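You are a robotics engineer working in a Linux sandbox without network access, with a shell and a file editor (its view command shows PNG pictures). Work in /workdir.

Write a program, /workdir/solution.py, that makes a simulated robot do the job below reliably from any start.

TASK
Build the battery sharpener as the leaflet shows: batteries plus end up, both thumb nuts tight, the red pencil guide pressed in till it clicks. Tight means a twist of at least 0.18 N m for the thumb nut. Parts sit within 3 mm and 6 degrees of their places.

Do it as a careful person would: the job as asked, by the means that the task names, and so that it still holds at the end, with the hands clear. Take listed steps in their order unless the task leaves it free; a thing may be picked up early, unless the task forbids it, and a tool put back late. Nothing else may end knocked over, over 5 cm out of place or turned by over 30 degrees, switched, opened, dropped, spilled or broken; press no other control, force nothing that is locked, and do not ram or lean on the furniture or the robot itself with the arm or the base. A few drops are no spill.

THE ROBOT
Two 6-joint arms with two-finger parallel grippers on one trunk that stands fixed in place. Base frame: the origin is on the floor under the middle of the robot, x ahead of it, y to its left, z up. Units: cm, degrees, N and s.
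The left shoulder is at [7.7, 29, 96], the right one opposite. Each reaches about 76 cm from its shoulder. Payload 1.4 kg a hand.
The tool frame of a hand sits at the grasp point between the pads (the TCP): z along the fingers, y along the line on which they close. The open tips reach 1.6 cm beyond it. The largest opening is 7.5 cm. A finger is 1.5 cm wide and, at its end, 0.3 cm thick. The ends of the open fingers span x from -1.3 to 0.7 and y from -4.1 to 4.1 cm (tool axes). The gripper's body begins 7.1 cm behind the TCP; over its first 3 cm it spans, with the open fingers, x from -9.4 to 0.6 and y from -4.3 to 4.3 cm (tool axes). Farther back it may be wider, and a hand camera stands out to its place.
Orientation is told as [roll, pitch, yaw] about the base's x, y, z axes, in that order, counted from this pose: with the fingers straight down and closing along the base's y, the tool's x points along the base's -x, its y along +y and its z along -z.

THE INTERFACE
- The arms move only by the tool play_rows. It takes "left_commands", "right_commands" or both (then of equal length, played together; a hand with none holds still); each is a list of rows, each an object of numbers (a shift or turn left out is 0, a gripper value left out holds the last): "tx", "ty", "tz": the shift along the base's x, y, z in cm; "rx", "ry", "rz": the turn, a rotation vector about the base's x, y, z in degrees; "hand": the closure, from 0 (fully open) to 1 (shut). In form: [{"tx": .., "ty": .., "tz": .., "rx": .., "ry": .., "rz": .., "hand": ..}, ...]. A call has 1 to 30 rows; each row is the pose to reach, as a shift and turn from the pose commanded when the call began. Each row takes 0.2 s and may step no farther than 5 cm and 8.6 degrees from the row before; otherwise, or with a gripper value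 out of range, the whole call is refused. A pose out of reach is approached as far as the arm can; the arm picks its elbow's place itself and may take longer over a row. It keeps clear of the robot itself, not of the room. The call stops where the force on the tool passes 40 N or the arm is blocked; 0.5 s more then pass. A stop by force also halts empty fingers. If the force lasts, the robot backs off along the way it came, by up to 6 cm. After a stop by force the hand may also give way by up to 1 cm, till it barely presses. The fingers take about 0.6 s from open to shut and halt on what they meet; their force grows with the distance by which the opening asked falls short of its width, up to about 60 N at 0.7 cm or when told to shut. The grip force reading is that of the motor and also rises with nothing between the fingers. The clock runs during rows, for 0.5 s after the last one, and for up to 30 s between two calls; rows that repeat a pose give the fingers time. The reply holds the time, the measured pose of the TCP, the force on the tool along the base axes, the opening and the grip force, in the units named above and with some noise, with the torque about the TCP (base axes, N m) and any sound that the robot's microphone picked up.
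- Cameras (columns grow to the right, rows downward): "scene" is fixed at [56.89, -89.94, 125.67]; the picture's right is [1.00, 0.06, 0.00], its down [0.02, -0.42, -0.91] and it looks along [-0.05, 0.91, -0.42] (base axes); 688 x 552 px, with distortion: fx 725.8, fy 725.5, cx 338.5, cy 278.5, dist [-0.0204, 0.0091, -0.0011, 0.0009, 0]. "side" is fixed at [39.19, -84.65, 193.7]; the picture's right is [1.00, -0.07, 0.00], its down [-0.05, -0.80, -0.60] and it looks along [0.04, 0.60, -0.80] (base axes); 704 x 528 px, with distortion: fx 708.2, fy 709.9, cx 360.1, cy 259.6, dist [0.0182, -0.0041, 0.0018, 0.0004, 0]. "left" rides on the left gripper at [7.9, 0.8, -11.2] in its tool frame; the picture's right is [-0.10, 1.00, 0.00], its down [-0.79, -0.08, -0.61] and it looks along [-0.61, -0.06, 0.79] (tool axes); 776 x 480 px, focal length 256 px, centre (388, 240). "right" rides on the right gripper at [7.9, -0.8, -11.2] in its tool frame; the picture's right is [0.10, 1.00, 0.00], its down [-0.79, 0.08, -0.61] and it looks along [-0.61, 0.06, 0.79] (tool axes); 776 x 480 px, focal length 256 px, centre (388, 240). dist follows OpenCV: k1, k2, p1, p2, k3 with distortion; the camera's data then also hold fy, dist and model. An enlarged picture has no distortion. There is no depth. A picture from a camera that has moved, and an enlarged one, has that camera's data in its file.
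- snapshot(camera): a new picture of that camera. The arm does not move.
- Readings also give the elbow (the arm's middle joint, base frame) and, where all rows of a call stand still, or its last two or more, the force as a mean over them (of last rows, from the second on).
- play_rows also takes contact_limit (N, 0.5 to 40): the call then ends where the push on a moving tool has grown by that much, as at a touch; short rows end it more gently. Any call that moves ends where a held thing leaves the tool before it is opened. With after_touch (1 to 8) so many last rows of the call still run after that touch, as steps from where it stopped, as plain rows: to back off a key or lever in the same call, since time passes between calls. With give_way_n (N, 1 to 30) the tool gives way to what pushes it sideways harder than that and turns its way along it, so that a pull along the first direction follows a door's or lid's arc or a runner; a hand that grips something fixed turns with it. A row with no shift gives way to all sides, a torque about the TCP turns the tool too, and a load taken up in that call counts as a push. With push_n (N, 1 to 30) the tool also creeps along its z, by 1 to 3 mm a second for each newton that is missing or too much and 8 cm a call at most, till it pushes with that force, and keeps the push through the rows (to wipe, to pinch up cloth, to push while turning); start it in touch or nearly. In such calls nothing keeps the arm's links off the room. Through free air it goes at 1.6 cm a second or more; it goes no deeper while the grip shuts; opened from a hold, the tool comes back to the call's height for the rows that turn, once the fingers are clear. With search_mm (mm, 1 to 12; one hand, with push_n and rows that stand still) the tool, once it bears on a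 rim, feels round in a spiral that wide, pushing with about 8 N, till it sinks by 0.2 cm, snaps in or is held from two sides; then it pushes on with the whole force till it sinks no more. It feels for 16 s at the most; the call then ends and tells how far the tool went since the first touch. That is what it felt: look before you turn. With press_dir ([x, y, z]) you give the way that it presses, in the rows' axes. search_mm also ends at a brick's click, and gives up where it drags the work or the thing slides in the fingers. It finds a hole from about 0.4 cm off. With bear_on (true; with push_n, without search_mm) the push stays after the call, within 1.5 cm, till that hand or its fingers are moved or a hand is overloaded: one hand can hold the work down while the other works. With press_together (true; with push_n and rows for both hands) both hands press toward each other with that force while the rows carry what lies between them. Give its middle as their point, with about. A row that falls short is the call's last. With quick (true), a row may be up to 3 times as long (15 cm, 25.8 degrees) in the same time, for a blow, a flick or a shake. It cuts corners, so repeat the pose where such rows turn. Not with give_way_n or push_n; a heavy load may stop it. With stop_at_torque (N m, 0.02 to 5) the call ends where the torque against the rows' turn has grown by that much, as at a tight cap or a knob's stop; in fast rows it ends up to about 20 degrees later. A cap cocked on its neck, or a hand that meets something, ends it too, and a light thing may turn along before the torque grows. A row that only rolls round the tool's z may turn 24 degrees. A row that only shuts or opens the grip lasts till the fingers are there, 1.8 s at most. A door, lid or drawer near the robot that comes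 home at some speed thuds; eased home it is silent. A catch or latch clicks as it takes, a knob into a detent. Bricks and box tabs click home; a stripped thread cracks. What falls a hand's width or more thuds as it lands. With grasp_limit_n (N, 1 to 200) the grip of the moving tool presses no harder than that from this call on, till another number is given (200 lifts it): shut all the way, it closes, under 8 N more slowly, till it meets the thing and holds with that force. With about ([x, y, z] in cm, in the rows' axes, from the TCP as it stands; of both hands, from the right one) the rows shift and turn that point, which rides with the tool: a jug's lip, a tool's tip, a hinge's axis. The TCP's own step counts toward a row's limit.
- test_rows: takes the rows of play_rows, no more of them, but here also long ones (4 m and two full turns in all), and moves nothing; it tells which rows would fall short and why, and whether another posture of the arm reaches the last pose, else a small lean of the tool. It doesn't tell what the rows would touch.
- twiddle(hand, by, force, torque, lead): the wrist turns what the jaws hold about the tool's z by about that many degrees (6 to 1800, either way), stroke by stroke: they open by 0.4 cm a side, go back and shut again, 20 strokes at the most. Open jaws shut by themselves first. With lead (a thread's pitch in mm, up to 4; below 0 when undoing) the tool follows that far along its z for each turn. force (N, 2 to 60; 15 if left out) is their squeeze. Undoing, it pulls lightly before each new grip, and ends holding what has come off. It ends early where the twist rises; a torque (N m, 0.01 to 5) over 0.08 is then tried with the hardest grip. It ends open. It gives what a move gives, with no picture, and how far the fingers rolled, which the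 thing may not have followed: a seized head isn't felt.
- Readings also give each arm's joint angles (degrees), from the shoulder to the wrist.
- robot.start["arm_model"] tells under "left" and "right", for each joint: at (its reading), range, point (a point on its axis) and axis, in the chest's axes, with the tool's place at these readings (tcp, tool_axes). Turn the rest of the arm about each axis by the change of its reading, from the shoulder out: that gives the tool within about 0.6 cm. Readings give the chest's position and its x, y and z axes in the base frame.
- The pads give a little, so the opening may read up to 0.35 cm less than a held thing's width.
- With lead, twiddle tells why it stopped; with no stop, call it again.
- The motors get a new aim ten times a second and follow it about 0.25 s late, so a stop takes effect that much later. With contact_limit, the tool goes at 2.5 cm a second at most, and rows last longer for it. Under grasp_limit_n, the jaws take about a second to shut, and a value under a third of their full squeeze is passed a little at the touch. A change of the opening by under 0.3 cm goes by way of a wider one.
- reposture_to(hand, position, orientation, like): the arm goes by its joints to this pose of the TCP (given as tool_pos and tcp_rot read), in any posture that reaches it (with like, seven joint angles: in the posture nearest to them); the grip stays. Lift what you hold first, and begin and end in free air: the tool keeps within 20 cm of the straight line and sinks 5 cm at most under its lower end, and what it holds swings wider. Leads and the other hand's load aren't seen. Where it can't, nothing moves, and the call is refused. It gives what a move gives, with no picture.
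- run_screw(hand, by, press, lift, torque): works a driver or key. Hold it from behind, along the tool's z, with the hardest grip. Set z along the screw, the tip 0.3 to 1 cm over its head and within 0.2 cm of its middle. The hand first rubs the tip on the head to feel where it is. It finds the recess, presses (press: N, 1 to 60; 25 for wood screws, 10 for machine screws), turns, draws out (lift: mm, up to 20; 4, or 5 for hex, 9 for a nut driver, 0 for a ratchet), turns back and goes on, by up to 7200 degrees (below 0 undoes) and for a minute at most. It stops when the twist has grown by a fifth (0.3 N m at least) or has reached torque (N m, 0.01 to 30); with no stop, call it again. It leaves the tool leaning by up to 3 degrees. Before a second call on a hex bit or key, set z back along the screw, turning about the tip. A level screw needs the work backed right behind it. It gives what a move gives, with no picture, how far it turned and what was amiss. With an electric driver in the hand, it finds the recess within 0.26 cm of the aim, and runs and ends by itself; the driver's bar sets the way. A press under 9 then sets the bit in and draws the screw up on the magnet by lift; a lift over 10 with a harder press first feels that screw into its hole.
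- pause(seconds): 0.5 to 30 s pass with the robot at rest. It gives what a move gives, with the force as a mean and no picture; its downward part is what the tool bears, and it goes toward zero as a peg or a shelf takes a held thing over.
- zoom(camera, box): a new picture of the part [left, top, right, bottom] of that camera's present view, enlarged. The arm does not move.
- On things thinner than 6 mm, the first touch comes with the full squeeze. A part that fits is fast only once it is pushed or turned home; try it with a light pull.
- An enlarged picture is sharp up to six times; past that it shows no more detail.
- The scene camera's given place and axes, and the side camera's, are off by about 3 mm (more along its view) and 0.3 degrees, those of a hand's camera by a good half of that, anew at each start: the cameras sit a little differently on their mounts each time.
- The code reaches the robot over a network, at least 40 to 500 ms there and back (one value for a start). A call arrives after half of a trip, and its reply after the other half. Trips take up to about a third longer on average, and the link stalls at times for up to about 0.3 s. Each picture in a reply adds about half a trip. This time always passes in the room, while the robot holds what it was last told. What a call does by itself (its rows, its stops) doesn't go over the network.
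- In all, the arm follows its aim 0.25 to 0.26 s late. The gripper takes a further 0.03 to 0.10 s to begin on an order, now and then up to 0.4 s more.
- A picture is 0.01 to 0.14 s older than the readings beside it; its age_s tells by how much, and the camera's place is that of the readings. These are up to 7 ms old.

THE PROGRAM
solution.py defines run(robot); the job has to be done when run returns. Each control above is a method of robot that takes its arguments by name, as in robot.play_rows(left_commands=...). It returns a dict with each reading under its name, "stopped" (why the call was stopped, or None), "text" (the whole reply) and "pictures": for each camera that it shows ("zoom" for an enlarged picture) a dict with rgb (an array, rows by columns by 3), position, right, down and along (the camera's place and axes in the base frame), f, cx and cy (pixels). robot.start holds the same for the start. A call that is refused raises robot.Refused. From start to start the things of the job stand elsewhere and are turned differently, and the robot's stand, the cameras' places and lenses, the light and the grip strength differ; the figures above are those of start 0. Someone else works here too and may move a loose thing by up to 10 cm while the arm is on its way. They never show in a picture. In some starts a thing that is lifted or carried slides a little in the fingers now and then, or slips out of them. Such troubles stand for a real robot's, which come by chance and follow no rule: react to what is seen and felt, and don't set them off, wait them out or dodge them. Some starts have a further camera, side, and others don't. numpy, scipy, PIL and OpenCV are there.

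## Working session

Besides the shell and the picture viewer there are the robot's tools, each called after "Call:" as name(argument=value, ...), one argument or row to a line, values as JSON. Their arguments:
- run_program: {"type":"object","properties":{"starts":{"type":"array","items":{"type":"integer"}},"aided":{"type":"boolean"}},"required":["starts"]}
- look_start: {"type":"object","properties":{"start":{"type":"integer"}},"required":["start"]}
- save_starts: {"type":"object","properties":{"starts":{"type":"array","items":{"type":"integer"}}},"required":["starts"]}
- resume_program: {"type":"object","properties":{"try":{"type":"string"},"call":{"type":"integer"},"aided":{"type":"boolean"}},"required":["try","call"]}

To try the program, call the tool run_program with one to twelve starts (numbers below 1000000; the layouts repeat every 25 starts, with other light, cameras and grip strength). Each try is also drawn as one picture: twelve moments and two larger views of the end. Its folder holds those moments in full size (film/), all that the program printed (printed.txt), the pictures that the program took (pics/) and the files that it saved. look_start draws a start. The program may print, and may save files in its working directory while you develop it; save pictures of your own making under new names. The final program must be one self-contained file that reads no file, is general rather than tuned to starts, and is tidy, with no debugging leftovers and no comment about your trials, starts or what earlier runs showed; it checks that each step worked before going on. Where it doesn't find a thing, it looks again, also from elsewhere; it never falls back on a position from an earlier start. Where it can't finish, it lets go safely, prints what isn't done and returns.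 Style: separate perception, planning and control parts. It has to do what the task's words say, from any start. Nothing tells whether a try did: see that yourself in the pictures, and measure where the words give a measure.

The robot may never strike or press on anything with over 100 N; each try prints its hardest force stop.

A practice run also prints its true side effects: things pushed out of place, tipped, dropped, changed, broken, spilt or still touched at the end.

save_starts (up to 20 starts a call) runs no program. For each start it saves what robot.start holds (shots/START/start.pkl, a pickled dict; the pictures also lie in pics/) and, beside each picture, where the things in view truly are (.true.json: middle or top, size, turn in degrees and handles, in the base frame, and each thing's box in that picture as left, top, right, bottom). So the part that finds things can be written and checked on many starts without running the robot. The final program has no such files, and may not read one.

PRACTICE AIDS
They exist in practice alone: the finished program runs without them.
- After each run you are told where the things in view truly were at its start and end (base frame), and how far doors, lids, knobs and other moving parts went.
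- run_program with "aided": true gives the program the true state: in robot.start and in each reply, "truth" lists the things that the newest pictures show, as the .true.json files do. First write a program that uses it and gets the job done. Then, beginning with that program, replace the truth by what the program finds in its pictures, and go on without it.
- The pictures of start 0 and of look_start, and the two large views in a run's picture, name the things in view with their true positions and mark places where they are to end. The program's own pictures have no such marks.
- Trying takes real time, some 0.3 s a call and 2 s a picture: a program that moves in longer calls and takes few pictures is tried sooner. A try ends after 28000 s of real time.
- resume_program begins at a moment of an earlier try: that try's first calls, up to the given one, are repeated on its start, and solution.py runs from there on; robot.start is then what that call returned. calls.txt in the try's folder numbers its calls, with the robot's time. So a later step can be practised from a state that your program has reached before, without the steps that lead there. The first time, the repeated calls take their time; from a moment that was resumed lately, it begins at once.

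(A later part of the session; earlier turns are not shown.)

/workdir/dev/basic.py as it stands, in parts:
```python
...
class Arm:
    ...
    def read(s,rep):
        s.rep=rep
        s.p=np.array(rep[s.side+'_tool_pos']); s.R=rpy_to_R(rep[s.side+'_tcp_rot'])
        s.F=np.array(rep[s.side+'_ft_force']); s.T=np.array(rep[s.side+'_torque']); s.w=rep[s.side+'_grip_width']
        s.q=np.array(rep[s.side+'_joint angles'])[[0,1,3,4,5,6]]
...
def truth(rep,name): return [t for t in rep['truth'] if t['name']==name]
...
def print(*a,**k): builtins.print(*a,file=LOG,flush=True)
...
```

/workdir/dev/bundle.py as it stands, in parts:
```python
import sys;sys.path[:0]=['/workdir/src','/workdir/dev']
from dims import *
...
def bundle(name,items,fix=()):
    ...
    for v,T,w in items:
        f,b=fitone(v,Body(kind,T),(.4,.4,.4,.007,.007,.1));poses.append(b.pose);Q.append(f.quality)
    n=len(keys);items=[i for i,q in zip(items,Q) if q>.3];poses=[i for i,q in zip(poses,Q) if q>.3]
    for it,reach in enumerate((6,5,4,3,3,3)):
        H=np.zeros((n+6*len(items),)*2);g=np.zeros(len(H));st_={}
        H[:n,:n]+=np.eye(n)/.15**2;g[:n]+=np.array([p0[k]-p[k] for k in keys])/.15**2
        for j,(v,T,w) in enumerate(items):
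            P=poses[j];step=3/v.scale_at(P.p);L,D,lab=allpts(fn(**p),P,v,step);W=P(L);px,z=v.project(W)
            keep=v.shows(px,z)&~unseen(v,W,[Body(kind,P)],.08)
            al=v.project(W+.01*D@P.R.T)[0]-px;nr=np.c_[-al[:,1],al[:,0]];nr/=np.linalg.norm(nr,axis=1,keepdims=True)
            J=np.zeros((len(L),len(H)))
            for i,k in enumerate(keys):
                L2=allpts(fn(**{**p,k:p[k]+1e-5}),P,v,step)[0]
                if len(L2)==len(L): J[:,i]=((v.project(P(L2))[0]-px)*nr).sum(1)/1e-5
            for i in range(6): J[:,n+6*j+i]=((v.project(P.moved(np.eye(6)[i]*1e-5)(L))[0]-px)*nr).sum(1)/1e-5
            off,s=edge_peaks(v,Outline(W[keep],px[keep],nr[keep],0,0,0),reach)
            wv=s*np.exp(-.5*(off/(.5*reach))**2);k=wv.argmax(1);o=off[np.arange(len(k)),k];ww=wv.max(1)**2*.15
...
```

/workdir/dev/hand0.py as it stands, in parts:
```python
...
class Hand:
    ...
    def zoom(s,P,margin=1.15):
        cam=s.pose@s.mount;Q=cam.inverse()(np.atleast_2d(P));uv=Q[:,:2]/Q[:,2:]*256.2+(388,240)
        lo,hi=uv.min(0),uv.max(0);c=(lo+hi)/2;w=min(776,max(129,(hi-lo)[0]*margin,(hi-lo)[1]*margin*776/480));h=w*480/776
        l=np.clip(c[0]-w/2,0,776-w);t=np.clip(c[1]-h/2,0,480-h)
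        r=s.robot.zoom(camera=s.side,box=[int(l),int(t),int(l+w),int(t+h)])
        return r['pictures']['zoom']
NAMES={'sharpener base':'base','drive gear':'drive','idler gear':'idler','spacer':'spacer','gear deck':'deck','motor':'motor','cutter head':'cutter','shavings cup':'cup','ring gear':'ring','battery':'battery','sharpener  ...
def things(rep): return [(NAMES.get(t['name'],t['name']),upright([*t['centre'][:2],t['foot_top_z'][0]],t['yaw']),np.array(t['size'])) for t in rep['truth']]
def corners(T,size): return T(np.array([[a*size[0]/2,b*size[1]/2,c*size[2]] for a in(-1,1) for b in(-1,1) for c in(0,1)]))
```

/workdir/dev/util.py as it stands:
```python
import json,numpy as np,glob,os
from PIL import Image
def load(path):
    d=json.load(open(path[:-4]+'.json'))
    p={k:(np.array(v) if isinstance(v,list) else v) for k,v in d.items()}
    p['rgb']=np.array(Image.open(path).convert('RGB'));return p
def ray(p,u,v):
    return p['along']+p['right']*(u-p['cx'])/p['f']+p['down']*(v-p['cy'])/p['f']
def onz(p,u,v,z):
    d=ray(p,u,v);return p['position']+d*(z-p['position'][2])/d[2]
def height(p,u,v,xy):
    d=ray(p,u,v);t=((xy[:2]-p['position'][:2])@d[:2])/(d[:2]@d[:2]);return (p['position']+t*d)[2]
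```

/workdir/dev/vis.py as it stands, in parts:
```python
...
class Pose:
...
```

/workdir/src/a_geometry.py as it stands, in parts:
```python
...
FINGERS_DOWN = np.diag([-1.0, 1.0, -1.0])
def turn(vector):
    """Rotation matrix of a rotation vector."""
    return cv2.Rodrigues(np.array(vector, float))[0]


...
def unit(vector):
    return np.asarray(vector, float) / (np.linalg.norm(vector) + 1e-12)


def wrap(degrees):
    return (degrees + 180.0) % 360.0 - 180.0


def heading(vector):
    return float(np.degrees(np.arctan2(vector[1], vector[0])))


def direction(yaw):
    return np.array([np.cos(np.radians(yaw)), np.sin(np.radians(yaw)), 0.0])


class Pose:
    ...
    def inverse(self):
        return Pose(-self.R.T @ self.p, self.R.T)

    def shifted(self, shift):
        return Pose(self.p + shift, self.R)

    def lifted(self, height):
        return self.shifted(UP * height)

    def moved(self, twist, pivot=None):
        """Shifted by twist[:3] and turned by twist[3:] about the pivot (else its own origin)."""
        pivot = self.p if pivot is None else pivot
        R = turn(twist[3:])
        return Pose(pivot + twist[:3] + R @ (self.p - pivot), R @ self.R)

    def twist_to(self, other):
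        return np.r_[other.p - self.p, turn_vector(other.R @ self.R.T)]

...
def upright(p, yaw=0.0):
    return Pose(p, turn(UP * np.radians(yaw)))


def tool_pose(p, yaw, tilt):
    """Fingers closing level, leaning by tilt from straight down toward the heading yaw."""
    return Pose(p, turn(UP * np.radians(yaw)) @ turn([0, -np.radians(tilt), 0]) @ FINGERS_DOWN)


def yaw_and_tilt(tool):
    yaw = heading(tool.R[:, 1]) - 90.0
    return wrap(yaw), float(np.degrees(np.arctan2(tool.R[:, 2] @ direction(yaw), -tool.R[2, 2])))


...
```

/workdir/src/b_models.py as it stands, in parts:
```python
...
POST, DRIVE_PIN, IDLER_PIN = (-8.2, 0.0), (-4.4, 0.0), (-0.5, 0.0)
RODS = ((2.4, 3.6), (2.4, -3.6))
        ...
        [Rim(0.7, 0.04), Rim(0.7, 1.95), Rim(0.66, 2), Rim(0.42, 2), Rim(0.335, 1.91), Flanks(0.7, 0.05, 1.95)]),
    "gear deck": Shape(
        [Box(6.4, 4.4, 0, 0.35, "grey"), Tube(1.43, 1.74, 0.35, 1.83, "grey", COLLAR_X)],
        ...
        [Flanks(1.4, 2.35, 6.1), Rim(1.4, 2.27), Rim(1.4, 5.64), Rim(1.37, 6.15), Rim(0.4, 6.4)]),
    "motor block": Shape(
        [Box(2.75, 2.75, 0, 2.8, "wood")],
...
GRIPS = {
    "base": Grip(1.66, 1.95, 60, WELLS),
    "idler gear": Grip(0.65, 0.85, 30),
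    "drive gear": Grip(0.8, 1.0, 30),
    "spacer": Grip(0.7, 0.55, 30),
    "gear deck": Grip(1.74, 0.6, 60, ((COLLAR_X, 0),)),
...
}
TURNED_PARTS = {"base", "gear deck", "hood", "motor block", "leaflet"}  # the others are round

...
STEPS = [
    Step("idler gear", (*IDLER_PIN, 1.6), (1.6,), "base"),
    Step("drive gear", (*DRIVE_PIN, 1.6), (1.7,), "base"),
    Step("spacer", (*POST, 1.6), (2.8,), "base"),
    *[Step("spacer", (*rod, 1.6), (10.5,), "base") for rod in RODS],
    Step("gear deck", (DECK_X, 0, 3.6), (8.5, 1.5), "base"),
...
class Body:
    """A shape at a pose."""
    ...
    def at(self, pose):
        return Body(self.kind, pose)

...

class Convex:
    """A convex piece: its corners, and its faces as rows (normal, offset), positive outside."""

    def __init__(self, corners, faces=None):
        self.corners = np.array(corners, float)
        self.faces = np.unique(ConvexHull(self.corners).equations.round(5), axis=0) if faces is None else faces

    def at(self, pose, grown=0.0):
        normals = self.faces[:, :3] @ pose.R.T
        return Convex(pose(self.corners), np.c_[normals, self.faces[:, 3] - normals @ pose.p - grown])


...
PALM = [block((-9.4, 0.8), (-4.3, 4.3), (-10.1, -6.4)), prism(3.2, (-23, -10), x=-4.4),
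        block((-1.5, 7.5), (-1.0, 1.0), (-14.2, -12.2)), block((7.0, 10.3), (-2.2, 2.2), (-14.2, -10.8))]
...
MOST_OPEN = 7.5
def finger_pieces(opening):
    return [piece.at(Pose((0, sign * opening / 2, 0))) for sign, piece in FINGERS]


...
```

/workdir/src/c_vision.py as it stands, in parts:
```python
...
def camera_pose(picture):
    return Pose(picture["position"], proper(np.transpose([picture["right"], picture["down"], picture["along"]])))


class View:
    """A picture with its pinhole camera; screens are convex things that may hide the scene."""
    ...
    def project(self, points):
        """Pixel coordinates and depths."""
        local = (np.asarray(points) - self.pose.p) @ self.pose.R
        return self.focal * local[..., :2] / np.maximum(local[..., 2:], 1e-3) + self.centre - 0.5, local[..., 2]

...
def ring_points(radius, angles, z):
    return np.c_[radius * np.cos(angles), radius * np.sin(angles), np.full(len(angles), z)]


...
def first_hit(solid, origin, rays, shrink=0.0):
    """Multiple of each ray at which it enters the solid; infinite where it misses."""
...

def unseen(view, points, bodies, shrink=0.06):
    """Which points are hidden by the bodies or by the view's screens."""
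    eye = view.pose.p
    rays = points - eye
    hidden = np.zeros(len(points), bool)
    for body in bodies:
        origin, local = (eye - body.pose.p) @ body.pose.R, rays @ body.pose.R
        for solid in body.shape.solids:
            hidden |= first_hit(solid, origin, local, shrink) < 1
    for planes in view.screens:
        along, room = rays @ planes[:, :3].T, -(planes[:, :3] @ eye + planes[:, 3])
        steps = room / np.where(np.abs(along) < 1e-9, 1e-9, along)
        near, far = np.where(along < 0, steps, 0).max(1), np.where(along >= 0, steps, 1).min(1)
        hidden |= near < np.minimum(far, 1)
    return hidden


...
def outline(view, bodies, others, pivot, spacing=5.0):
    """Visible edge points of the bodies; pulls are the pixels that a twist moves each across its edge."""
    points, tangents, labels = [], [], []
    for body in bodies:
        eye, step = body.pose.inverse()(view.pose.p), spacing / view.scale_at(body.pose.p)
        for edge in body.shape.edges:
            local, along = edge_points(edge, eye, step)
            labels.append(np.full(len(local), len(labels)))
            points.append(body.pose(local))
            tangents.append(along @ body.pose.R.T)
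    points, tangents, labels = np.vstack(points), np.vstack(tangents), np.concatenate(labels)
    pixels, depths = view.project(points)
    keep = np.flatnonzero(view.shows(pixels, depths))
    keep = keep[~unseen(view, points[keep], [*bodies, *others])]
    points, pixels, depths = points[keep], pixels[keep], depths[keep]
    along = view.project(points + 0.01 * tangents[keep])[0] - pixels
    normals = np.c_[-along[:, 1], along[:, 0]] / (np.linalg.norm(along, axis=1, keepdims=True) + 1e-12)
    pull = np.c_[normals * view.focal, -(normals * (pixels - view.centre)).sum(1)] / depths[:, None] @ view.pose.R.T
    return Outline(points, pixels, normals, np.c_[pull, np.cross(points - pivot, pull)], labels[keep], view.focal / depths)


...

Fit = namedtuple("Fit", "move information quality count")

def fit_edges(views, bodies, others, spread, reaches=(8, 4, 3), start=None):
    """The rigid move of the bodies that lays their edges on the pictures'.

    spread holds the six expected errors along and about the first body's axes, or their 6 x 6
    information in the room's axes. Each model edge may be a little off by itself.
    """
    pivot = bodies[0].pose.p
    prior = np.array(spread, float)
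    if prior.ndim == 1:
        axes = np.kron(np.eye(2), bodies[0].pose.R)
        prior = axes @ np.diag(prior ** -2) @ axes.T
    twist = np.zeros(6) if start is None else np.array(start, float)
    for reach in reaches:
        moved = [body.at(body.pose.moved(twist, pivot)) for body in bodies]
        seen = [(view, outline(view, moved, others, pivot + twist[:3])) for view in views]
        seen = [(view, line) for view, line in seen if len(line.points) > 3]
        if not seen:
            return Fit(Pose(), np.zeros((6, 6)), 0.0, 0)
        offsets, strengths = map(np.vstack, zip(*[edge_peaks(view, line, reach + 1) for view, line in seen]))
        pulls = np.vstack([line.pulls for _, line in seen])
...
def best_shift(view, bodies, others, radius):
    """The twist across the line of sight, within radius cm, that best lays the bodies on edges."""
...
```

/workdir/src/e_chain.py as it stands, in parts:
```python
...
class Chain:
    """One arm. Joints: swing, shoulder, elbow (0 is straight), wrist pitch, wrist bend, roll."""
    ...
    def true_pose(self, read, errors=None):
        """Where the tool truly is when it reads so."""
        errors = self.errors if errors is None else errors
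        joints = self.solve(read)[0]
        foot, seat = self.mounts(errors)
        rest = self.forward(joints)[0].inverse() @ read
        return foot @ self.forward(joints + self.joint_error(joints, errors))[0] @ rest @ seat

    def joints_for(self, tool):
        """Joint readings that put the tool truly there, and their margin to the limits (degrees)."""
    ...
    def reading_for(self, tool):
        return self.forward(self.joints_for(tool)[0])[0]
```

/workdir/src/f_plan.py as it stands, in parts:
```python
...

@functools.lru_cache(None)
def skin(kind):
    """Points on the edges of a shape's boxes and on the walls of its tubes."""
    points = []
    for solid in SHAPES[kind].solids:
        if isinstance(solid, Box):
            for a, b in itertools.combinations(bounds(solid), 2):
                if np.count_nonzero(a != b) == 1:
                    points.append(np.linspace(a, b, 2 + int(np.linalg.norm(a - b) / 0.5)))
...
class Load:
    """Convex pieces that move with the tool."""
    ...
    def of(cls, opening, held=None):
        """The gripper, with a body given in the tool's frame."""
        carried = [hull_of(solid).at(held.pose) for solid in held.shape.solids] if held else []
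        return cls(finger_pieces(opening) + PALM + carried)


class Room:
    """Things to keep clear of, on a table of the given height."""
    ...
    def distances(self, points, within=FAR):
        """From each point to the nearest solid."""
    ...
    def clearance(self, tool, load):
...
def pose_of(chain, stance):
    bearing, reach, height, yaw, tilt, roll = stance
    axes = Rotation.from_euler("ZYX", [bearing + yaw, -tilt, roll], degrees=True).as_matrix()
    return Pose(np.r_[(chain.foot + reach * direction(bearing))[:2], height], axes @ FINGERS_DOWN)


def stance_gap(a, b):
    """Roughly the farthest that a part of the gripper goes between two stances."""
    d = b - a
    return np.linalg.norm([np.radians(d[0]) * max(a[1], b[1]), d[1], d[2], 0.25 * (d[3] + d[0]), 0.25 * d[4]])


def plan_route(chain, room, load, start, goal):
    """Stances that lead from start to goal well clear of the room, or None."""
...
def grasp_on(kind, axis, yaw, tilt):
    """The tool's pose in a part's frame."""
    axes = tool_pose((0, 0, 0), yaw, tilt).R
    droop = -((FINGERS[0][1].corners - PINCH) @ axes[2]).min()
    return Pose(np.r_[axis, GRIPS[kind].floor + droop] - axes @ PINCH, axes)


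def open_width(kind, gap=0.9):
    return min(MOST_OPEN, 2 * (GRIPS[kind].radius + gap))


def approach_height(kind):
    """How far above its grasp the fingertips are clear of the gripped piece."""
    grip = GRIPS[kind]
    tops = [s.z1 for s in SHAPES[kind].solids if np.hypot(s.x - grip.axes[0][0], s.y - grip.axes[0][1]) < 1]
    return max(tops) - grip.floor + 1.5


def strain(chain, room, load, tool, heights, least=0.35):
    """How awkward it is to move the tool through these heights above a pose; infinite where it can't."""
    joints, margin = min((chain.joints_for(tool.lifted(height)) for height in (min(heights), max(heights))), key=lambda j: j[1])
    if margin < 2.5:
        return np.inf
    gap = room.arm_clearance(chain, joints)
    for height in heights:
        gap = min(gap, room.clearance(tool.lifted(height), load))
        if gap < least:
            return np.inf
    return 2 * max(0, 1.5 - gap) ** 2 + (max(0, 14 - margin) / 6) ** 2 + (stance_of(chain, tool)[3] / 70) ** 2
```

```bash
cd /workdir; cat >> src/f_plan.py <<'EOF'


class World:
    """What is known of the table: the things on it, and which of them are fitted to the base."""

    def __init__(self):
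        self.table = 74.0
        self.table_edges = np.zeros((0, 3))
        self.fixtures = [Body("robot's beam", Pose())]
        self.things = []
        self.fitted = []

    @property
    def base(self):
        return self.loose("base")[0]

    def loose(self, kind):
        return [thing for thing in self.things if thing.kind == kind and thing not in self.fitted]

    def group(self, thing):
        """The thing with all that moves with it."""
        return [thing, *self.fitted] if thing.kind == "base" else [thing]

    def bodies(self, without=()):
        return [body for body in self.things + self.fixtures if body not in without]

    def room(self, without=()):
        return Room(self.bodies(without), self.table)

    def put(self, thing, pose):
        move = pose @ thing.pose.inverse()
        for body in self.group(thing):
            body.pose = move @ body.pose

    def levelled(self, pose):
        return upright(np.r_[pose.p[:2], self.table], pose.yaw)

    def edge_room(self, points):
        """How far inside the table's edge the outermost of the points lies."""
        return -(points[:, :2] @ self.table_edges[:, :2].T + self.table_edges[:, 2]).max()


TILTS = (-15, -8, 0, 7, 14, 21, 28, 35, 42, 49, 56, 63, 70)
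YAWS = range(-180, 180, 10)
# A transfer: which hand takes a thing how (in the thing's frame), and where the thing ends.
Transfer = namedtuple("Transfer", "cost hand grasp goal drop")


def grasp_costs(world, hand, thing, pose, step=None):
    """For each (axis, tilt, yaw) of a grasp, what it costs at this pose, with the drop it leaves.

    With a step, the pose is the step's seat; else the thing is taken up or set down there.
    """
    kind, group = thing.kind, world.group(thing)
    room, others = world.room(group), world.bodies(group)
    own = Room([body.at(thing.pose.inverse() @ body.pose) for body in group])
    load = Load.of(open_width(kind, 0.5 if step else 0.9))
    top = max(step.gates[0] + 1.5 if step else 0, approach_height(kind))
    drops = np.arange(0, MOST_DROP.get(kind, 0) + 0.1, 0.5) if step else [0]
    costs = {}
    for axis in GRIPS[kind].axes:
        watched = pose(ring_points(GRIPS[kind].radius, np.arange(6.0), step.gates[-1] if step else 0.5) + (*axis, 0))
        for tilt, yaw in itertools.product(TILTS, YAWS):
            if abs(wrap(pose.yaw + yaw - heading(pose.p - hand.chain.foot))) > 105:
                continue
            grasp = grasp_on(kind, axis, yaw, tilt)
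            tool = pose @ grasp
            if hand.chain.joints_for(tool)[1] < 2.5 or own.clearance(grasp, load) < 0.12:
                continue
            cost, drop = min((strain(hand.chain, room, load, tool, np.linspace(drop, top, 2 + int(top / 2.5))) + drop, drop)
                             for drop in drops)
            if cost < np.inf:
                costs[axis, tilt, yaw] = cost + 3 * hidden_from((tool @ hand.mount).p, watched, others).mean(), drop
    return costs


def best_transfer(hand, thing, picks, places, goal, fussy):
    """The cheapest pairing of a pick and a place; a round thing may be turned between them."""
    best = Transfer(np.inf, hand, None, None, 0)
    for (axis, tilt, yaw), (pick_cost, _) in picks.items():
        for place_yaw in [yaw] if thing.kind in TURNED_PARTS else YAWS:
            place_cost, drop = places.get((axis, tilt, place_yaw), (np.inf, 0))
            cost = pick_cost + place_cost + ((tilt - 10) / (15 if fussy else 40)) ** 2
            if cost < best.cost:
                best = Transfer(cost, hand, grasp_on(thing.kind, axis, yaw, tilt), goal @ upright((0, 0, 0), place_yaw - yaw), drop)
    return best


def free_spots(world, thing, yaws, cost_of):
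    """Upright poses of the thing with room round them, the cheapest first and no two alike."""
    room = world.room(world.group(thing))
    outline_points = skin(thing.kind)
    outline_points = outline_points[outline_points[:, 2] < 4.0]
    outline_points = outline_points[::1 + len(outline_points) // 120]
    poses = [upright((x, y, world.table), yaw) for x in np.arange(25, 62, 1.5) for y in np.arange(-42, 43, 1.5) for yaw in yaws]
    taken = []
    for pose in sorted(poses, key=cost_of):
        if any(np.linalg.norm(pose.p - other.p) < 5 and abs(wrap(pose.yaw - other.yaw)) < 15 for other in taken):
            continue
        points = pose(outline_points)
        if world.edge_room(points) > 4 and room.distances(points).min() > 2.0:
            taken.append(pose)
            yield pose


def plan_fitting(world, hands, thing, step):
    """The transfer onto the step's seat or, where that is awkward, the transfer to a spot from which it is easy."""
    seat = world.base.pose @ Pose(step.seat)
    picks = {hand: grasp_costs(world, hand, thing, thing.pose) for hand in hands}
    places = {hand: grasp_costs(world, hand, thing, seat, step) for hand in hands}
    best = min((best_transfer(hand, thing, picks[hand], places[hand], seat, True) for hand in hands), key=lambda t: t.cost)
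    fitter = min(hands, key=lambda hand: min([cost + ((key[1] - 10) / 15) ** 2 for key, (cost, _) in places[hand].items()],
                                             default=np.inf) + 0.02 * np.linalg.norm(hand.chain.foot - thing.pose.p))
    ideal = best_transfer(fitter, thing, dict.fromkeys(places[fitter], (0, 0)), places[fitter], seat, True)
    if best.cost < ideal.cost + RELAY_COST:
        return best, True

    def handiness(pose):
        reach = np.linalg.norm((pose((*GRIPS[thing.kind].axes[0], 0)) - fitter.chain.foot)[:2])
        return abs(reach - 41) + 0.3 * np.linalg.norm(pose.p - thing.pose.p) + 0.05 * abs(wrap(pose.yaw - seat.yaw))

    yaws = seat.yaw + np.array([0, 25, -25, 50, -50]) if thing.kind in TURNED_PARTS else [0]
    best_cost, direct = best.cost, True
    for spot in itertools.islice(free_spots(world, thing, yaws, handiness), 8):
        there = {hand: grasp_costs(world, hand, thing, spot) for hand in hands}
        first = min((best_transfer(hand, thing, picks[hand], there[hand], spot, False) for hand in hands), key=lambda t: t.cost)
        second = min(best_transfer(hand, thing, there[hand], places[hand], seat, True).cost for hand in hands)
        if 0.3 * first.cost + second + RELAY_COST - 1 < best_cost:
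            best, best_cost, direct = first, 0.3 * first.cost + second + RELAY_COST - 1, False
            if second < ideal.cost + 1 and first.cost < 5:
                break
    return best, direct


def base_awkwardness(hands, pose):
    """How badly the base stands for the two arms."""
    reaches = [np.linalg.norm(pose((*xy, 0))[:2] - hand.chain.foot[:2]) for hand in hands for xy in (DRIVE_PIN, *RODS)]
    return np.sum(np.maximum(0, np.array(reaches) - 46) ** 2) / 30 + (wrap(pose.yaw + 90) / 20) ** 2


def plan_base_move(world, hands, gain):
    """A transfer of the base to a place that is handier by this much, or None."""
    base = world.base
    now = base_awkwardness(hands, base.pose)
    picks = {}

    def cost_of(pose):
        return base_awkwardness(hands, pose) + 0.05 * np.linalg.norm(pose.p - base.pose.p)

    for spot in itertools.islice(free_spots(world, base, np.arange(-120, -55, 10), cost_of), 5 if now > gain else 0):
        if cost_of(spot) > now - gain:
            break
        picks = picks or {hand: grasp_costs(world, hand, base, base.pose) for hand in hands}
        best = min((best_transfer(hand, base, picks[hand], grasp_costs(world, hand, base, spot), spot, False) for hand in hands),
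                   key=lambda t: t.cost)
        if best.cost < 12:
            return best
    return None
EOF
python3 - <<'EOF'
s=open('/workdir/src/f_plan.py').read()
s=s.replace("# A transfer: which","RELAY_COST = 3.0  # of setting a thing down and taking it up anew\n# A transfer: which")
open('/workdir/src/f_plan.py','w').write(s)
s=open('/workdir/src/b_models.py').read()
s=s.replace("TURNED_PARTS = ","MOST_DROP = {\"spacer\": 3.5, \"gear deck\": 1.0}  # how far these may slide down the rods by themselves\nTURNED_PARTS = ")
open('/workdir/src/b_models.py','w').write(s)
s=open('/workdir/src/c_vision.py').read()
s=s.replace('''def unseen(view, points, bodies, shrink=0.06):
    """Which points are hidden by the bodies or by the view's screens."""
    eye = view.pose.p
    rays = points - eye
    hidden = np.zeros(len(points), bool)
    for body in bodies:
        origin, local = (eye - body.pose.p) @ body.pose.R, rays @ body.pose.R
        for solid in body.shape.solids:
            hidden |= first_hit(solid, origin, local, shrink) < 1
    for planes in view.screens:
''','''def hidden_from(eye, points, bodies, screens=(), shrink=0.06):
    """Which points are hidden by the bodies or the screens."""
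    rays = points - eye
    lengths = (rays * rays).sum(1)
    hidden = np.zeros(len(points), bool)
    for body in bodies:
        middle, radius = ball_round(body.kind)
        toward = body.pose(middle) - eye
        nearest = np.clip(rays @ toward / lengths, 0, 1)
        close = np.flatnonzero(nearest * (nearest * lengths - 2 * rays @ toward) + toward @ toward < radius ** 2)
        if len(close):
            origin, local = (eye - body.pose.p) @ body.pose.R, rays[close] @ body.pose.R
            for solid in body.shape.solids:
                hidden[close] |= first_hit(solid, origin, local, shrink) < 1
    for planes in screens:
''').replace("unseen(view, points[keep], [*bodies, *others])","hidden_from(view.pose.p, points[keep], [*bodies, *others], view.screens)")
s=s.replace('''Fit = namedtuple''','''def information_of(spread, axes):
    """The 6 x 6 information of six expected errors along and about these axes."""
    axes = np.kron(np.eye(2), axes)
    return axes @ np.diag(np.array(spread, float) ** -2) @ axes.T


Fit = namedtuple''').replace('''    prior = np.array(spread, float)
    if prior.ndim == 1:
        axes = np.kron(np.eye(2), bodies[0].pose.R)
        prior = axes @ np.diag(prior ** -2) @ axes.T
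''','''    prior = information_of(spread, bodies[0].pose.R) if np.ndim(spread) == 1 else spread
''')
s+='''

Sighting = namedtuple("Sighting", "pose quality count information")


def sight(views, bodies, others, spread, radius=0.0):
    """Where the first of these bodies, which move as one, is seen; it is sought within radius cm."""
    first = bodies[0]
    teeth = [edge.count for edge in first.shape.edges if isinstance(edge, Teeth)]
    starts = [(np.zeros(6), (6, 4, 3))]
    if radius:
        starts.append((best_shift(views[0], bodies, others, radius), (14, 8, 4, 3)))
    fit = max((fit_edges(views, bodies, others, spread, reaches, start) for start, reaches in starts), key=lambda f: f.quality)
    pose = fit.move @ first.pose
    if teeth:
        phases = [pose @ upright((0, 0, 0), share * 360 / teeth[0]) for share in (0, 0.25, -0.25, 0.5)]
        fit, pose = max(((fit_edges(views, [first.at(phase)], others, spread, (5, 3)), phase) for phase in phases),
                        key=lambda pair: pair[0].quality)
        pose = fit.move @ pose
    return Sighting(pose, fit.quality, fit.count, fit.information)
'''
open('/workdir/src/c_vision.py','w').write(s)
s=open('/workdir/src/b_models.py').read()
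s=s.replace('''class Convex:''','''@functools.lru_cache(None)
def ball_round(kind):
    corners = Body(kind, Pose()).corners
    middle = (corners.min(0) + corners.max(0)) / 2
    return middle, np.linalg.norm(corners - middle, axis=1).max()


class Convex:''')
open('/workdir/src/b_models.py','w').write(s)
EOF
sed -i 's/~unseen(v,W,\[Body(kind,P)\],.08)/~hidden_from(v.pose.p,W,[Body(kind,P)],(),.08)/' dev/bundle.py
cat > src/g_hand.py <<'EOF'
from f_plan import *
# ======================================================================================
# Control: one hand with its camera
# ======================================================================================


class Setback(Exception):
    """A move didn't work out; the step is planned anew."""


class Hand:
    """Poses given to and told by a hand are true ones; read and aim are in the robot's own reckoning."""

    def __init__(self, robot, side):
        self.robot, self.side, self.chain = robot, side, Chain(robot.start, side)
        self.note(robot.start)
        self.aim, self.closure, self.held = self.read, 0.0, None
        self.lens = robot.start["pictures"][side]
        self.mount = self.read.inverse() @ camera_pose(self.lens)
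        self.squeeze = None

    def note(self, reply):
        side = self.side
        turned = Rotation.from_euler("xyz", reply[f"{side}_tcp_rot"], degrees=True).as_matrix()
        self.read = Pose(reply[f"{side}_tool_pos"], turned @ FINGERS_DOWN)
        self.force = np.array(reply.get(f"{side}_mean force", reply[f"{side}_ft_force"]))
        self.torque, self.opening = np.array(reply[f"{side}_torque"]), reply[f"{side}_grip_width"]
        self.stopped, self.text = reply.get("stopped"), reply.get("text", "")

    @property
    def pose(self):
        return self.chain.true_pose(self.read)

    @property
    def aimed(self):
        return self.chain.true_pose(self.aim)

    def play(self, poses, closures=None, **options):
        """Goes through the poses, a row for each; tells whether it got to the end."""
        readings = [self.chain.reading_for(pose) for pose in poses]
        closures = [self.closure] * len(poses) if closures is None else closures
        for first in range(0, len(readings), 30):
            rows = []
            for reading, closure in zip(readings[first:first + 30], closures[first:]):
                twist = self.aim.twist_to(reading)
                rows.append(dict(zip(("tx", "ty", "tz", "rx", "ry", "rz", "hand"),
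                                     map(float, (*twist[:3], *np.degrees(twist[3:]), closure)))))
            self.note(self.robot.play_rows(**{f"{self.side}_commands": rows}, **options))
            self.closure = rows[-1]["hand"]
            self.aim = self.read if self.stopped else readings[first + len(rows) - 1]
            trace(self, poses[first + len(rows) - 1], len(rows), options)  # dev
            if self.stopped:
                return False
        return True

    def line(self, start, goal, step):
        twist = start.twist_to(goal)
        count = 1 + int(max(np.linalg.norm(twist[:3]) / step, np.degrees(np.linalg.norm(twist[3:])) / min(6, 4 * step)))
        return [start.moved(twist * (i + 1) / count) for i in range(count)]

    def move(self, goal, step=1.5, rest=0, **options):
        return self.play(self.line(self.aimed, goal, step) + [goal] * rest, **options)

    def settle(self, goal):
        """Comes to the goal in a dwindling spiral, which leaves friction and play evenly spread."""
        spiral = [goal.shifted(radius * direction(120 * i)) for i, radius in enumerate(np.linspace(0.35, 0.04, 9))]
        return self.play(self.line(self.aimed, spiral[0], 1.0) + spiral[1:] + [goal] * 2)

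    def follow(self, route):
        poses = []
        for first, last in zip(route, route[1:]):
            gap = stance_gap(first, last)
            if gap > 0.01:
                count = 1 + int(max(gap / 2.2, (abs(last - first)[[0, 3, 4, 5]]).sum() / 7))
                poses += [pose_of(self.chain, stance) for stance in np.linspace(first, last, count + 1)[1:]]
                poses.append(poses[-1])
        return self.play(poses)

    def open(self, width):
        self.held = None
        return self.play([self.aimed] * 2, [1 - width / MOST_OPEN] * 2)

    def shut(self, force):
        self.squeeze = force
        return self.play([self.aimed] * 3, [1.0] * 3, grasp_limit_n=force)

    def screens(self):
        return [piece.at(self.pose, 0.08).faces for piece in finger_pieces(self.opening) + PALM[:2]]

    def look(self, points=None):
        """A picture, enlarged round the points if any are given."""
        if points is None:
            picture = self.robot.snapshot(camera=self.side)["pictures"][self.side]
        else:
            box = zoom_box(View.of(self.lens, self.pose @ self.mount), points)
            picture = self.robot.zoom(camera=self.side, box=box)["pictures"]["zoom"]
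        self.read = camera_pose(picture) @ self.mount.inverse()
        return View.of(picture, self.pose @ self.mount, self.screens())


def zoom_box(view, points):
    """The part of a view, of its own proportions, that holds the points."""
    pixels = np.clip(view.project(points)[0], 0, view.size)
    low, high = pixels.min(0), pixels.max(0)
    size = view.size * np.clip(1.08 * ((high - low) / view.size).max(), 1 / 6, 1)
    corner = np.clip((low + high - size) / 2, 0, view.size - size)
    return [int(value) for value in (*corner, *(corner + size))]
EOF
cat > dev/kit.py <<'EOF'
"""Development helpers: logging, overlays, world seeded from the truth."""
import os
os.environ.setdefault('OMP_NUM_THREADS','1');os.environ.setdefault('OPENBLAS_NUM_THREADS','1')
import sys;sys.path[:0]=['/workdir/src','/workdir/dev']
import builtins,pickle,time,json,glob,ctypes
try:
    _c=ctypes.CDLL('libc.so.6');_c.mallopt(-1,1<<28);_c.mallopt(-3,1<<25)
except Exception: pass
import numpy as np
from PIL import Image
np.set_printoptions(precision=2,suppress=True,linewidth=250)
T0=time.time();LOG=[None];COUNT=[0];CALLS=[0]
def log(*a):
    builtins.print('[%4d c%d]'%(time.time()-T0,CALLS[0]),*[('%.2f'%x if isinstance(x,(float,np.floating)) else x) for x in a],file=LOG[0] or sys.stdout,flush=True)
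def trace(h,goal,n,opt):
    e=goal.twist_to(h.pose)
    snd=[l for l in h.text.split('\n') if 'sound' in l.lower() or 'click' in l.lower() or 'thud' in l.lower()]
    log('   .',h.side[0],n,'to',goal.p,'err',e[:3],'%.1fdeg'%np.degrees(np.linalg.norm(e[3:])),'F',h.force.round(0),'T',h.torque,'w',h.opening,opt or '',h.stopped or '',snd or '')
def show(tag,view,bodies,others=()):
    from c_vision import outline
    im=(255*(view.rgb/255)**.7).astype(np.uint8)
    for b in bodies:
        l=outline(view,[b],[o for o in [*bodies,*others] if o is not b],b.pose.p,5)
        for u,v in np.rint(l.pixels).astype(int): im[v,u]=(255,255,0)
    COUNT[0]+=1;os.makedirs('ov',exist_ok=True)
    Image.fromarray(im[::-1,::-1] if im.shape[1]==776 else im).save('ov/%03d_%s.jpg'%(COUNT[0],tag.replace(' ','_')),quality=90)
    return COUNT[0]
builtins.log=log;builtins.trace=trace;builtins.show=show
class Counting:
    def __init__(s,robot): s._r=robot;s.start=robot.start;s.Refused=robot.Refused;s.last=robot.start
    def __getattr__(s,k):
        f=getattr(s._r,k)
        def g(**kw):
            r=f(**kw);CALLS[0]+=1;s.last=r;return r
        return g
KIND={'sharpener base':'base','sharpener hood':'hood'}
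def truth_of(st):
    T={}
    for f in glob.glob('/workdir/shots/%d/pics/*.true.json'%st):
        for t in json.load(open(f))['things']: T[t['name'],tuple(t['centre'])]=t
    return list(T.values())
def bodies_of(truth):
    from b_models import Body,upright
    return [Body(KIND.get(t['name'],t['name']),upright([*t['centre'][:2],t['foot_top_z'][0]],t['yaw'])) for t in truth]
class Fake:
    Refused=Exception
    def __init__(s,st): s.start=pickle.load(open('/workdir/shots/%d/start.pkl'%st,'rb'))
EOF
cat > /tmp/p.py <<'EOF'
import sys;sys.path[:0]=['/workdir/dev']
from kit import *
from g_hand import *
for st in map(int,sys.argv[1:]):
    r=Fake(st);H=[Hand(r,s) for s in('left','right')];w=World();w.things=bodies_of(truth_of(st))
    m=w.loose('motor')[0];w.things.append(Body('motor block',upright([*m.pose.p[:2],74],0)))
    P=np.array([t.pose.p[:2] for t in w.things]);ax=unit(w.loose('hood')[0].pose.p-w.loose('gear deck')[0].pose.p);n=np.array([ax[1],-ax[0]]);n*=-np.sign(n[0])
    w.table_edges=np.array([[*n,-(P@n).max()-7]])
    print('START',st,'base',w.base.pose.p,w.base.pose.yaw,base_awkwardness(H,w.base.pose))
    for k,step in enumerate(STEPS[:-1]):
        t0=time.time()
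        mv=plan_base_move(w,H,3)
        if mv: print('   base ->',mv.goal.p,round(mv.goal.yaw),'awk %.1f'%base_awkwardness(H,mv.goal),mv.hand.side,'cost %.1f'%mv.cost,np.round(yaw_and_tilt(w.base.pose@mv.grasp)),'%.1fs'%(time.time()-t0));w.put(w.base,mv.goal)
        th=w.loose(step.kind)[0]
        for _ in range(3):
            t0=time.time();tr,direct=plan_fitting(w,H,th,step)
            if tr.cost==np.inf: print('  ',step.kind,'INFEASIBLE');w.put(th,w.base.pose@Pose(step.seat));break
            print('  ',step.kind,'' if direct else 'RELAY to %s'%tr.goal.p,tr.hand.side,'cost %.1f'%tr.cost,'pick',np.round(yaw_and_tilt(th.pose@tr.grasp)),'place',np.round(yaw_and_tilt(tr.goal@tr.grasp)),'drop',tr.drop,'%.1fs'%(time.time()-t0))
            w.put(th,tr.goal)
            if direct: break
        w.fitted.append(th)
EOF
cd /tmp; timeout 550 python3 /tmp/p.py 9
```

```text
START 9 base [56.8  1.9 74. ] -90.0 36.25072947602794
   base -> [46. -3. 74.] -120 awk 8.1 right cost 1.6 [20. 49.] 3.9s
   idler gear  left cost 4.1 pick [-8.  0.] place [60.  0.] drop 0.0 2.9s
   drive gear  right cost 1.1 pick [53. 14.] place [40. 14.] drop 0.0 3.8s
   spacer  left cost 3.8 pick [-26.  14.] place [-50.  14.] drop 1.0 11.7s
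   base -> [43.   1.5 74. ] -90 awk 2.4 left cost 0.1 [-70.  14.] 3.8s
   spacer  left cost 6.1 pick [-7. 28.] place [-60.  28.] drop 2.0 10.3s
   spacer  left cost 6.9 pick [-10.  35.] place [-60.  35.] drop 1.5 24.1s
   gear deck RELAY to [46.  25.5 74. ] left cost 3.4 pick [ 2. 28.] place [-10.  28.] drop 0 14.3s
   gear deck  left cost 3.1 pick [-10.   7.] place [-10.   7.] drop 0.5 5.1s
   cutter head  right cost 0.1 pick [19. 14.] place [40. 14.] drop 0.0 3.4s
   motor RELAY to [46.  37.5 74. ] left cost 3.0 pick [21.  7.] place [10.  7.] drop 0 4.4s
   motor  left cost 4.9 pick [10.  7.] place [-20.   7.] drop 0.0 3.5s
   shavings cup  right cost 0.6 pick [11. 21.] place [50. 21.] drop 0.0 4.6s
   ring gear  right cost 3.8 pick [ 2. 14.] place [40. 14.] drop 0.0 3.5s
   battery  right cost 4.2 pick [-34.  28.] place [60. 28.] drop 0.0 2.1s
   battery  right cost 3.2 pick [ 3. 14.] place [100.  14.] drop 0.0 2.6s
   hood  right cost 6.8 pick [21. 35.] place [20. 35.] drop 0.0 2.7s
   thumb nut  right cost 4.1 pick [-5. 14.] place [40. 14.] drop 0.0 2.7s
   thumb nut  right cost 4.1 pick [-11.   7.] place [50.  7.] drop 0.0 3.2s
```

```bash
cd /workdir; python3 - <<'EOF'
s=open('/workdir/src/f_plan.py').read()
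s=s.replace("return 2 * max(0, 1.5 - gap) ** 2 +","return 4 * max(0, 1.0 - gap) ** 2 +")
s=s.replace("drops = np.arange(0, MOST_DROP.get(kind, 0) + 0.1, 0.5) if step else [0]","drops = np.arange(0, MOST_DROP[kind] + 0.1, 0.5) if step and step.gates[0] > 8 and kind in MOST_DROP else [0]")
s=s.replace('''            cost, drop = min((strain(hand.chain, room, load, tool, np.linspace(drop, top, 2 + int(top / 2.5))) + drop, drop)
                             for drop in drops)
            if cost < np.inf:
                costs[axis, tilt, yaw] = cost + 3 * hidden_from((tool @ hand.mount).p, watched, others).mean(), drop
''','''            drop = next((d for d in drops[:-1] if room.clearance(tool.lifted(d), load) > 0.45), drops[-1])
            cost = strain(hand.chain, room, load, tool, np.linspace(drop, top, 2 + int(top / 2.5))) + drop
            if cost < np.inf:
                costs[axis, tilt, yaw] = cost + 3 * hidden_from((tool @ hand.mount).p, watched, others).mean(), drop
''')
open('/workdir/src/f_plan.py','w').write(s)
EOF
cat > src/h_job.py <<'EOF'
from g_hand import *
# ======================================================================================
# Control: taking parts up and fitting them
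# ======================================================================================

STANDING = (1.0, 1.0, 0.2, 0.008, 0.008, 0.1)  # how far a thing on the table may seem off its known pose
GRIPPED = (0.25, 0.12, 0.25, 0.012, 0.06, 0.02)  # and a held one, in the tool's axes
SEATED = (0.06, 0.06, 0.15, 0.012, 0.012, 0.01)  # and a fitted one, on the base
GOOD_SIGHT = 0.42


def alignment(part, target, turned):
    """The move that brings a part onto the target; a round part keeps its own turn."""
    if turned:
        return target @ part.inverse()
    return Pose().moved(np.r_[target.p - part.p, np.cross(part.R[:, 2], target.R[:, 2])], part.p)


class Builder:
    def __init__(self, robot):
        self.robot, self.world = robot, World()
        self.hands = [Hand(robot, side) for side in ("left", "right")]

    # ---- moving about

    def travel(self, hand, goal, thing=None):
        """Takes the hand, with the thing that it holds, to the goal."""
        room = self.world.room(self.world.group(thing) if thing else ())
        route = plan_route(hand.chain, room, Load.of(max(hand.opening, (1 - hand.closure) * MOST_OPEN), hand.held), hand.aimed, goal)
        if route is None:
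            raise Setback("no clear way")
        if not hand.follow(route):
            raise Setback(f"stopped on the way: {hand.stopped}")

    def park(self, hand):
        goal = tool_pose((27, 1.4 * hand.chain.foot[1], self.world.table + 25), 0, 0)
        if np.linalg.norm(hand.pose.p - goal.p) > 2:
            self.travel(hand, goal)

    def make_way_for(self, hand):
        for other in self.hands:
            if other is not hand:
                self.park(other)

    # ---- looking closely

    def check_standing(self, hand, thing, radius):
        """The pose in which the hand's camera sees a thing that stands on the table."""
        view = hand.look(np.vstack([thing.corners + shift for shift in radius * np.r_[np.eye(3)[:2], -np.eye(3)[:2]]]))
        seen = sight([view], [thing], self.world.bodies([thing]), STANDING, radius)
        log("standing", thing.kind, "q", seen.quality, seen.count, "shift", seen.pose.p - thing.pose.p, "lean", seen.pose.lean, show("stand " + thing.kind, view, [thing.at(seen.pose)], self.world.bodies([thing])))  # dev
        if seen.quality < GOOD_SIGHT:
            raise Setback(f"the {thing.kind} isn't where it was")
        self.world.put(thing, self.world.levelled(seen.pose) if thing.kind != "motor" else upright(np.r_[seen.pose.p[:2], thing.pose.p[2]]))
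        return seen.pose

    def check_held(self, hand, thing, view, radius=0.0):
        """Measures how the thing lies in the hand."""
        body = hand.held.at(hand.pose @ hand.held.pose)
        others = self.world.bodies(self.world.group(thing))
        seen = sight([view], [body], others, information_of(GRIPPED, hand.pose.R), radius)
        held = hand.pose.inverse() @ seen.pose
        log("held", thing.kind, "q", seen.quality, seen.count, "change", hand.held.pose.twist_to(held) * [1, 1, 1, 57, 57, 57], "pinch", held((*GRIPS[thing.kind].axes[0], 1.5)), show("held " + thing.kind, view, [body.at(seen.pose)], others))  # dev
        if seen.quality < GOOD_SIGHT - 0.1:
            raise Setback(f"the {thing.kind} isn't in the hand")
        hand.held = body.at(held)
        return seen.pose

    def held_corners(self, hand):
        return hand.pose(hand.held.corners)

    # ---- taking up and setting down

    def pick(self, plan, thing):
        hand, kind = plan.hand, thing.kind
        grasp = thing.pose @ plan.grasp
        self.make_way_for(hand)
        hand.closure = 1 - open_width(kind) / MOST_OPEN
        self.travel(hand, grasp.lifted(approach_height(kind)))
        pose = thing.pose
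        for radius in (1.2, 0.3):
            seen = self.check_standing(hand, thing, radius)
            grasp, pose = alignment(pose, seen, kind in TURNED_PARTS) @ grasp, seen
            if radius > 1:
                hand.move(grasp.lifted(approach_height(kind)))
            hand.move(grasp, step=0.5, rest=1, contact_limit=15)
        hand.shut(GRIPS[kind].force)
        if abs(hand.opening + 0.15 - 2 * GRIPS[kind].radius) > 0.4:
            hand.open(open_width(kind))
            hand.move(grasp.lifted(approach_height(kind)))
            raise Setback(f"the grip on the {kind} missed")
        hand.held = Body(kind, hand.pose.inverse() @ pose)
        hand.move(grasp.lifted(3.0 if kind == "motor" else 1.5), step=0.5, rest=1)
        self.check_held(hand, thing, hand.look(self.held_corners(hand)), 0.5)

    def tool_for(self, hand, target):
        """The tool's pose that puts the held thing on the target."""
        return alignment(target, target, True) @ target @ hand.held.pose.inverse()

    def carried_to(self, hand, plan, height):
        """The tool's pose with the held thing upright, this high over the plan's goal."""
        tool = (plan.goal @ plan.grasp).lifted(height)
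        return alignment(tool @ hand.held.pose, plan.goal.lifted(height), hand.held.kind in TURNED_PARTS) @ tool

    def let_go(self, hand, thing, rise):
        hand.open(open_width(thing.kind, 0.5))
        hand.move(hand.aimed.lifted(rise), step=0.8)

    def set_down(self, plan, thing):
        hand = plan.hand
        self.travel(hand, self.carried_to(hand, plan, 1.5), thing)
        self.check_held(hand, thing, hand.look(self.held_corners(hand)), 0.5)
        hand.move(self.carried_to(hand, plan, 0.6))
        hand.move(self.carried_to(hand, plan, -0.25), step=0.25, rest=1, contact_limit=8)
        self.world.put(thing, self.world.levelled(hand.pose @ hand.held.pose))
        self.let_go(hand, thing, approach_height(thing.kind))
        self.check_standing(hand, thing, 0.8)

    # ---- fitting

    def check_seat(self, hand, thing, step):
        """Where the held thing and its seat are, as one picture of each shows them."""
        world = self.world
        base, held = world.base, hand.held.at(hand.pose @ hand.held.pose)
        wide = hand.look(np.vstack([base.corners, held.corners]))
        close = hand.look(np.vstack([held.corners, base.pose(np.add(step.seat, UP * (step.gates[0] - 1.5)))]))
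        part = self.check_held(hand, thing, close, 0.5)
        others = [*world.bodies([base, thing]), held.at(part)]
        seen = sight([wide, close], [base], others, (0.4, 0.4, 0.3, 0.01, 0.01, 0.03), 0.8)
        seat = seen.pose @ Pose(step.seat)
        off = seat.inverse() @ part  # dev
        log("seat q", seen.quality, seen.count, "base shift", base.pose.twist_to(seen.pose) * [1, 1, 1, 57, 57, 57], "OFF", off.p, "lean", off.lean, "yaw", off.yaw, show("seat", wide, [base.at(seen.pose)], others))  # dev
        if seen.quality < GOOD_SIGHT - 0.1:
            raise Setback("the base isn't where it was")
        world.put(base, world.levelled(seen.pose))
        return part, seat

    def line_up(self, hand, thing, step, height):
        turned = thing.kind in TURNED_PARTS
        for _ in range(5):
            part, seat = self.check_seat(hand, thing, step)
            off = seat.inverse() @ part
            if np.hypot(*off.p[:2]) < 0.04 and abs(off.p[2] - height) < 0.2 and off.lean < 1.0:
                break
            hand.settle(alignment(part, seat @ Pose(UP * height), turned) @ hand.aimed)
        return part, seat

    def insert(self, plan, thing, step):
        hand, world = plan.hand, self.world
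        gate = step.gates[0]
        self.travel(hand, self.carried_to(hand, plan, gate + 1.5), thing)
        hand.settle(self.carried_to(hand, plan, gate + 0.9))
        part, seat = self.line_up(hand, thing, step, gate + 0.4)
        height = (seat.inverse() @ part).p[2]
        hand.move(hand.aimed.lifted(max(gate - 0.8, 0) - height), step=0.2, rest=2, contact_limit=10)
        part, seat = self.check_seat(hand, thing, step)
        height = (seat.inverse() @ part).p[2]
        if height > gate - 0.3:
            log("NOT IN, search")  # dev
            hand.play([hand.aimed] * 3, push_n=8, search_mm=4, press_dir=[0, 0, -1])
            log(hand.text)  # dev
            hand.aim = hand.read
            part, seat = self.check_seat(hand, thing, step)
            height = (seat.inverse() @ part).p[2]
            if height > gate - 0.2:
                raise Setback(f"the {thing.kind} doesn't go in")
        hand.move(hand.aimed.lifted(plan.drop - 0.1 - height), step=0.4, rest=2, contact_limit=10)
        part, seat = self.check_seat(hand, thing, step)
        thing.pose = alignment(part, world.base.pose @ Pose(step.seat), thing.kind in TURNED_PARTS) @ part
        world.fitted.append(thing)
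        self.let_go(hand, thing, max(approach_height(thing.kind), gate + 1 - plan.drop - GRIPS[thing.kind].floor))

    def do_step(self, step):
        world = self.world
        move = plan_base_move(world, self.hands, 3)
        if move:
            log("== base to", move.goal.p, move.goal.yaw, move.hand.side, move.cost, yaw_and_tilt(world.base.pose @ move.grasp))  # dev
            self.pick(move, world.base)
            self.set_down(move, world.base)
        thing = world.loose(step.kind)[0]
        while True:
            plan, direct = plan_fitting(world, self.hands, thing, step)
            log("==", step.kind, "direct" if direct else plan.goal.p, plan.hand.side, plan.cost, np.round(yaw_and_tilt(thing.pose @ plan.grasp)), np.round(yaw_and_tilt(plan.goal @ plan.grasp)), plan.drop)  # dev
            self.pick(plan, thing)
            if direct:
                return self.insert(plan, thing, step)
            self.set_down(plan, thing)
EOF
cat > dev/harness.py <<'EOF'
from kit import *
import kit,traceback
from h_job import *
def seed(b,robot,st):
    w=b.world;w.things=bodies_of(truth_of(st))
    m=w.loose('motor')[0];w.things.append(Body('motor block',upright([*m.pose.p[:2],74],0)))
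    P=np.array([t.pose.p[:2] for t in w.things]);n=-direction({0:42,9:-3,3:-3}[st])[:2]
    w.table_edges=np.array([[*n,-(P@n).max()-6]])
    w.things.append(Body('pencil guide',upright([*GUIDE[st],74])))
    E=pickle.load(open('/workdir/dev/errors.pkl','rb'))
    for h in b.hands: h.chain.errors=E[st,h.side]
GUIDE={0:(19.4,24.2),9:(36,31),3:(30,17)}
def save(b,k):
    pickle.dump(dict(k=k,world=b.world,hands=[{a:v for a,v in h.__dict__.items() if a!='robot'} for h in b.hands],calls=CALLS[0]),open('state_%02d.pkl'%k,'wb'))
    log('#### saved before step',k,'at call',CALLS[0])
def go(robot,steps,resume=None):
    LOG[0]=open('log.txt','a');st=int(os.getcwd().split('start')[-1].split('_')[0]);robot=Counting(robot)
    if resume:
        S=pickle.load(open(resume,'rb'));b=Builder.__new__(Builder);b.robot=robot;b.world=S['world'];b.hands=[];CALLS[0]=S['calls']
        for d in S['hands']:
            h=Hand.__new__(Hand);h.__dict__.update(d);h.robot=robot;b.hands.append(h)
    else:
        b=Builder(robot);seed(b,robot,st)
    try:
        for k in steps:
            save(b,k);b.do_step(STEPS[k])
        save(b,k+1)
    except Exception: log(traceback.format_exc());print(traceback.format_exc()[-300:])
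    return b
EOF
cat > solution.py <<'EOF'
import sys;sys.path.insert(0,'/workdir/dev')
from harness import *
def run(robot): go(robot,range(0,6))
EOF
python3 - <<'EOF'
import sys;sys.path.insert(0,'/workdir/dev')
from harness import *
for st in (9,3):
    v=View.of(Fake(st).start['pictures']['scene']);c=v.rgb.astype(float);m=(c[...,0]>3*c[...,1]+20)
    n,lab,stats,cen=cv2.connectedComponentsWithStats(m.astype(np.uint8));i=1+stats[1:,4].argmax();d=v.pose.R@np.r_[(cen[i]-v.centre)/v.focal,1];print(st,v.pose.p+d*(75.2-v.pose.p[2])/d[2])
EOF
```

```text
9 [44.16 33.47 75.2 ]
3 [29.71 23.89 75.2 ]
```

```bash
cd /workdir; sed -i 's/9:(36,31),3:(30,17)/9:(44.2,33.5),3:(29.7,23.9)/' dev/harness.py; echo runs > .gitignore; echo shots >> .gitignore; echo pics >> .gitignore; echo __pycache__ >> .gitignore; git add -A >/dev/null; git commit -qm "planner and first skills"
```

```text
bash: git: command not found
bash: git: command not found
```

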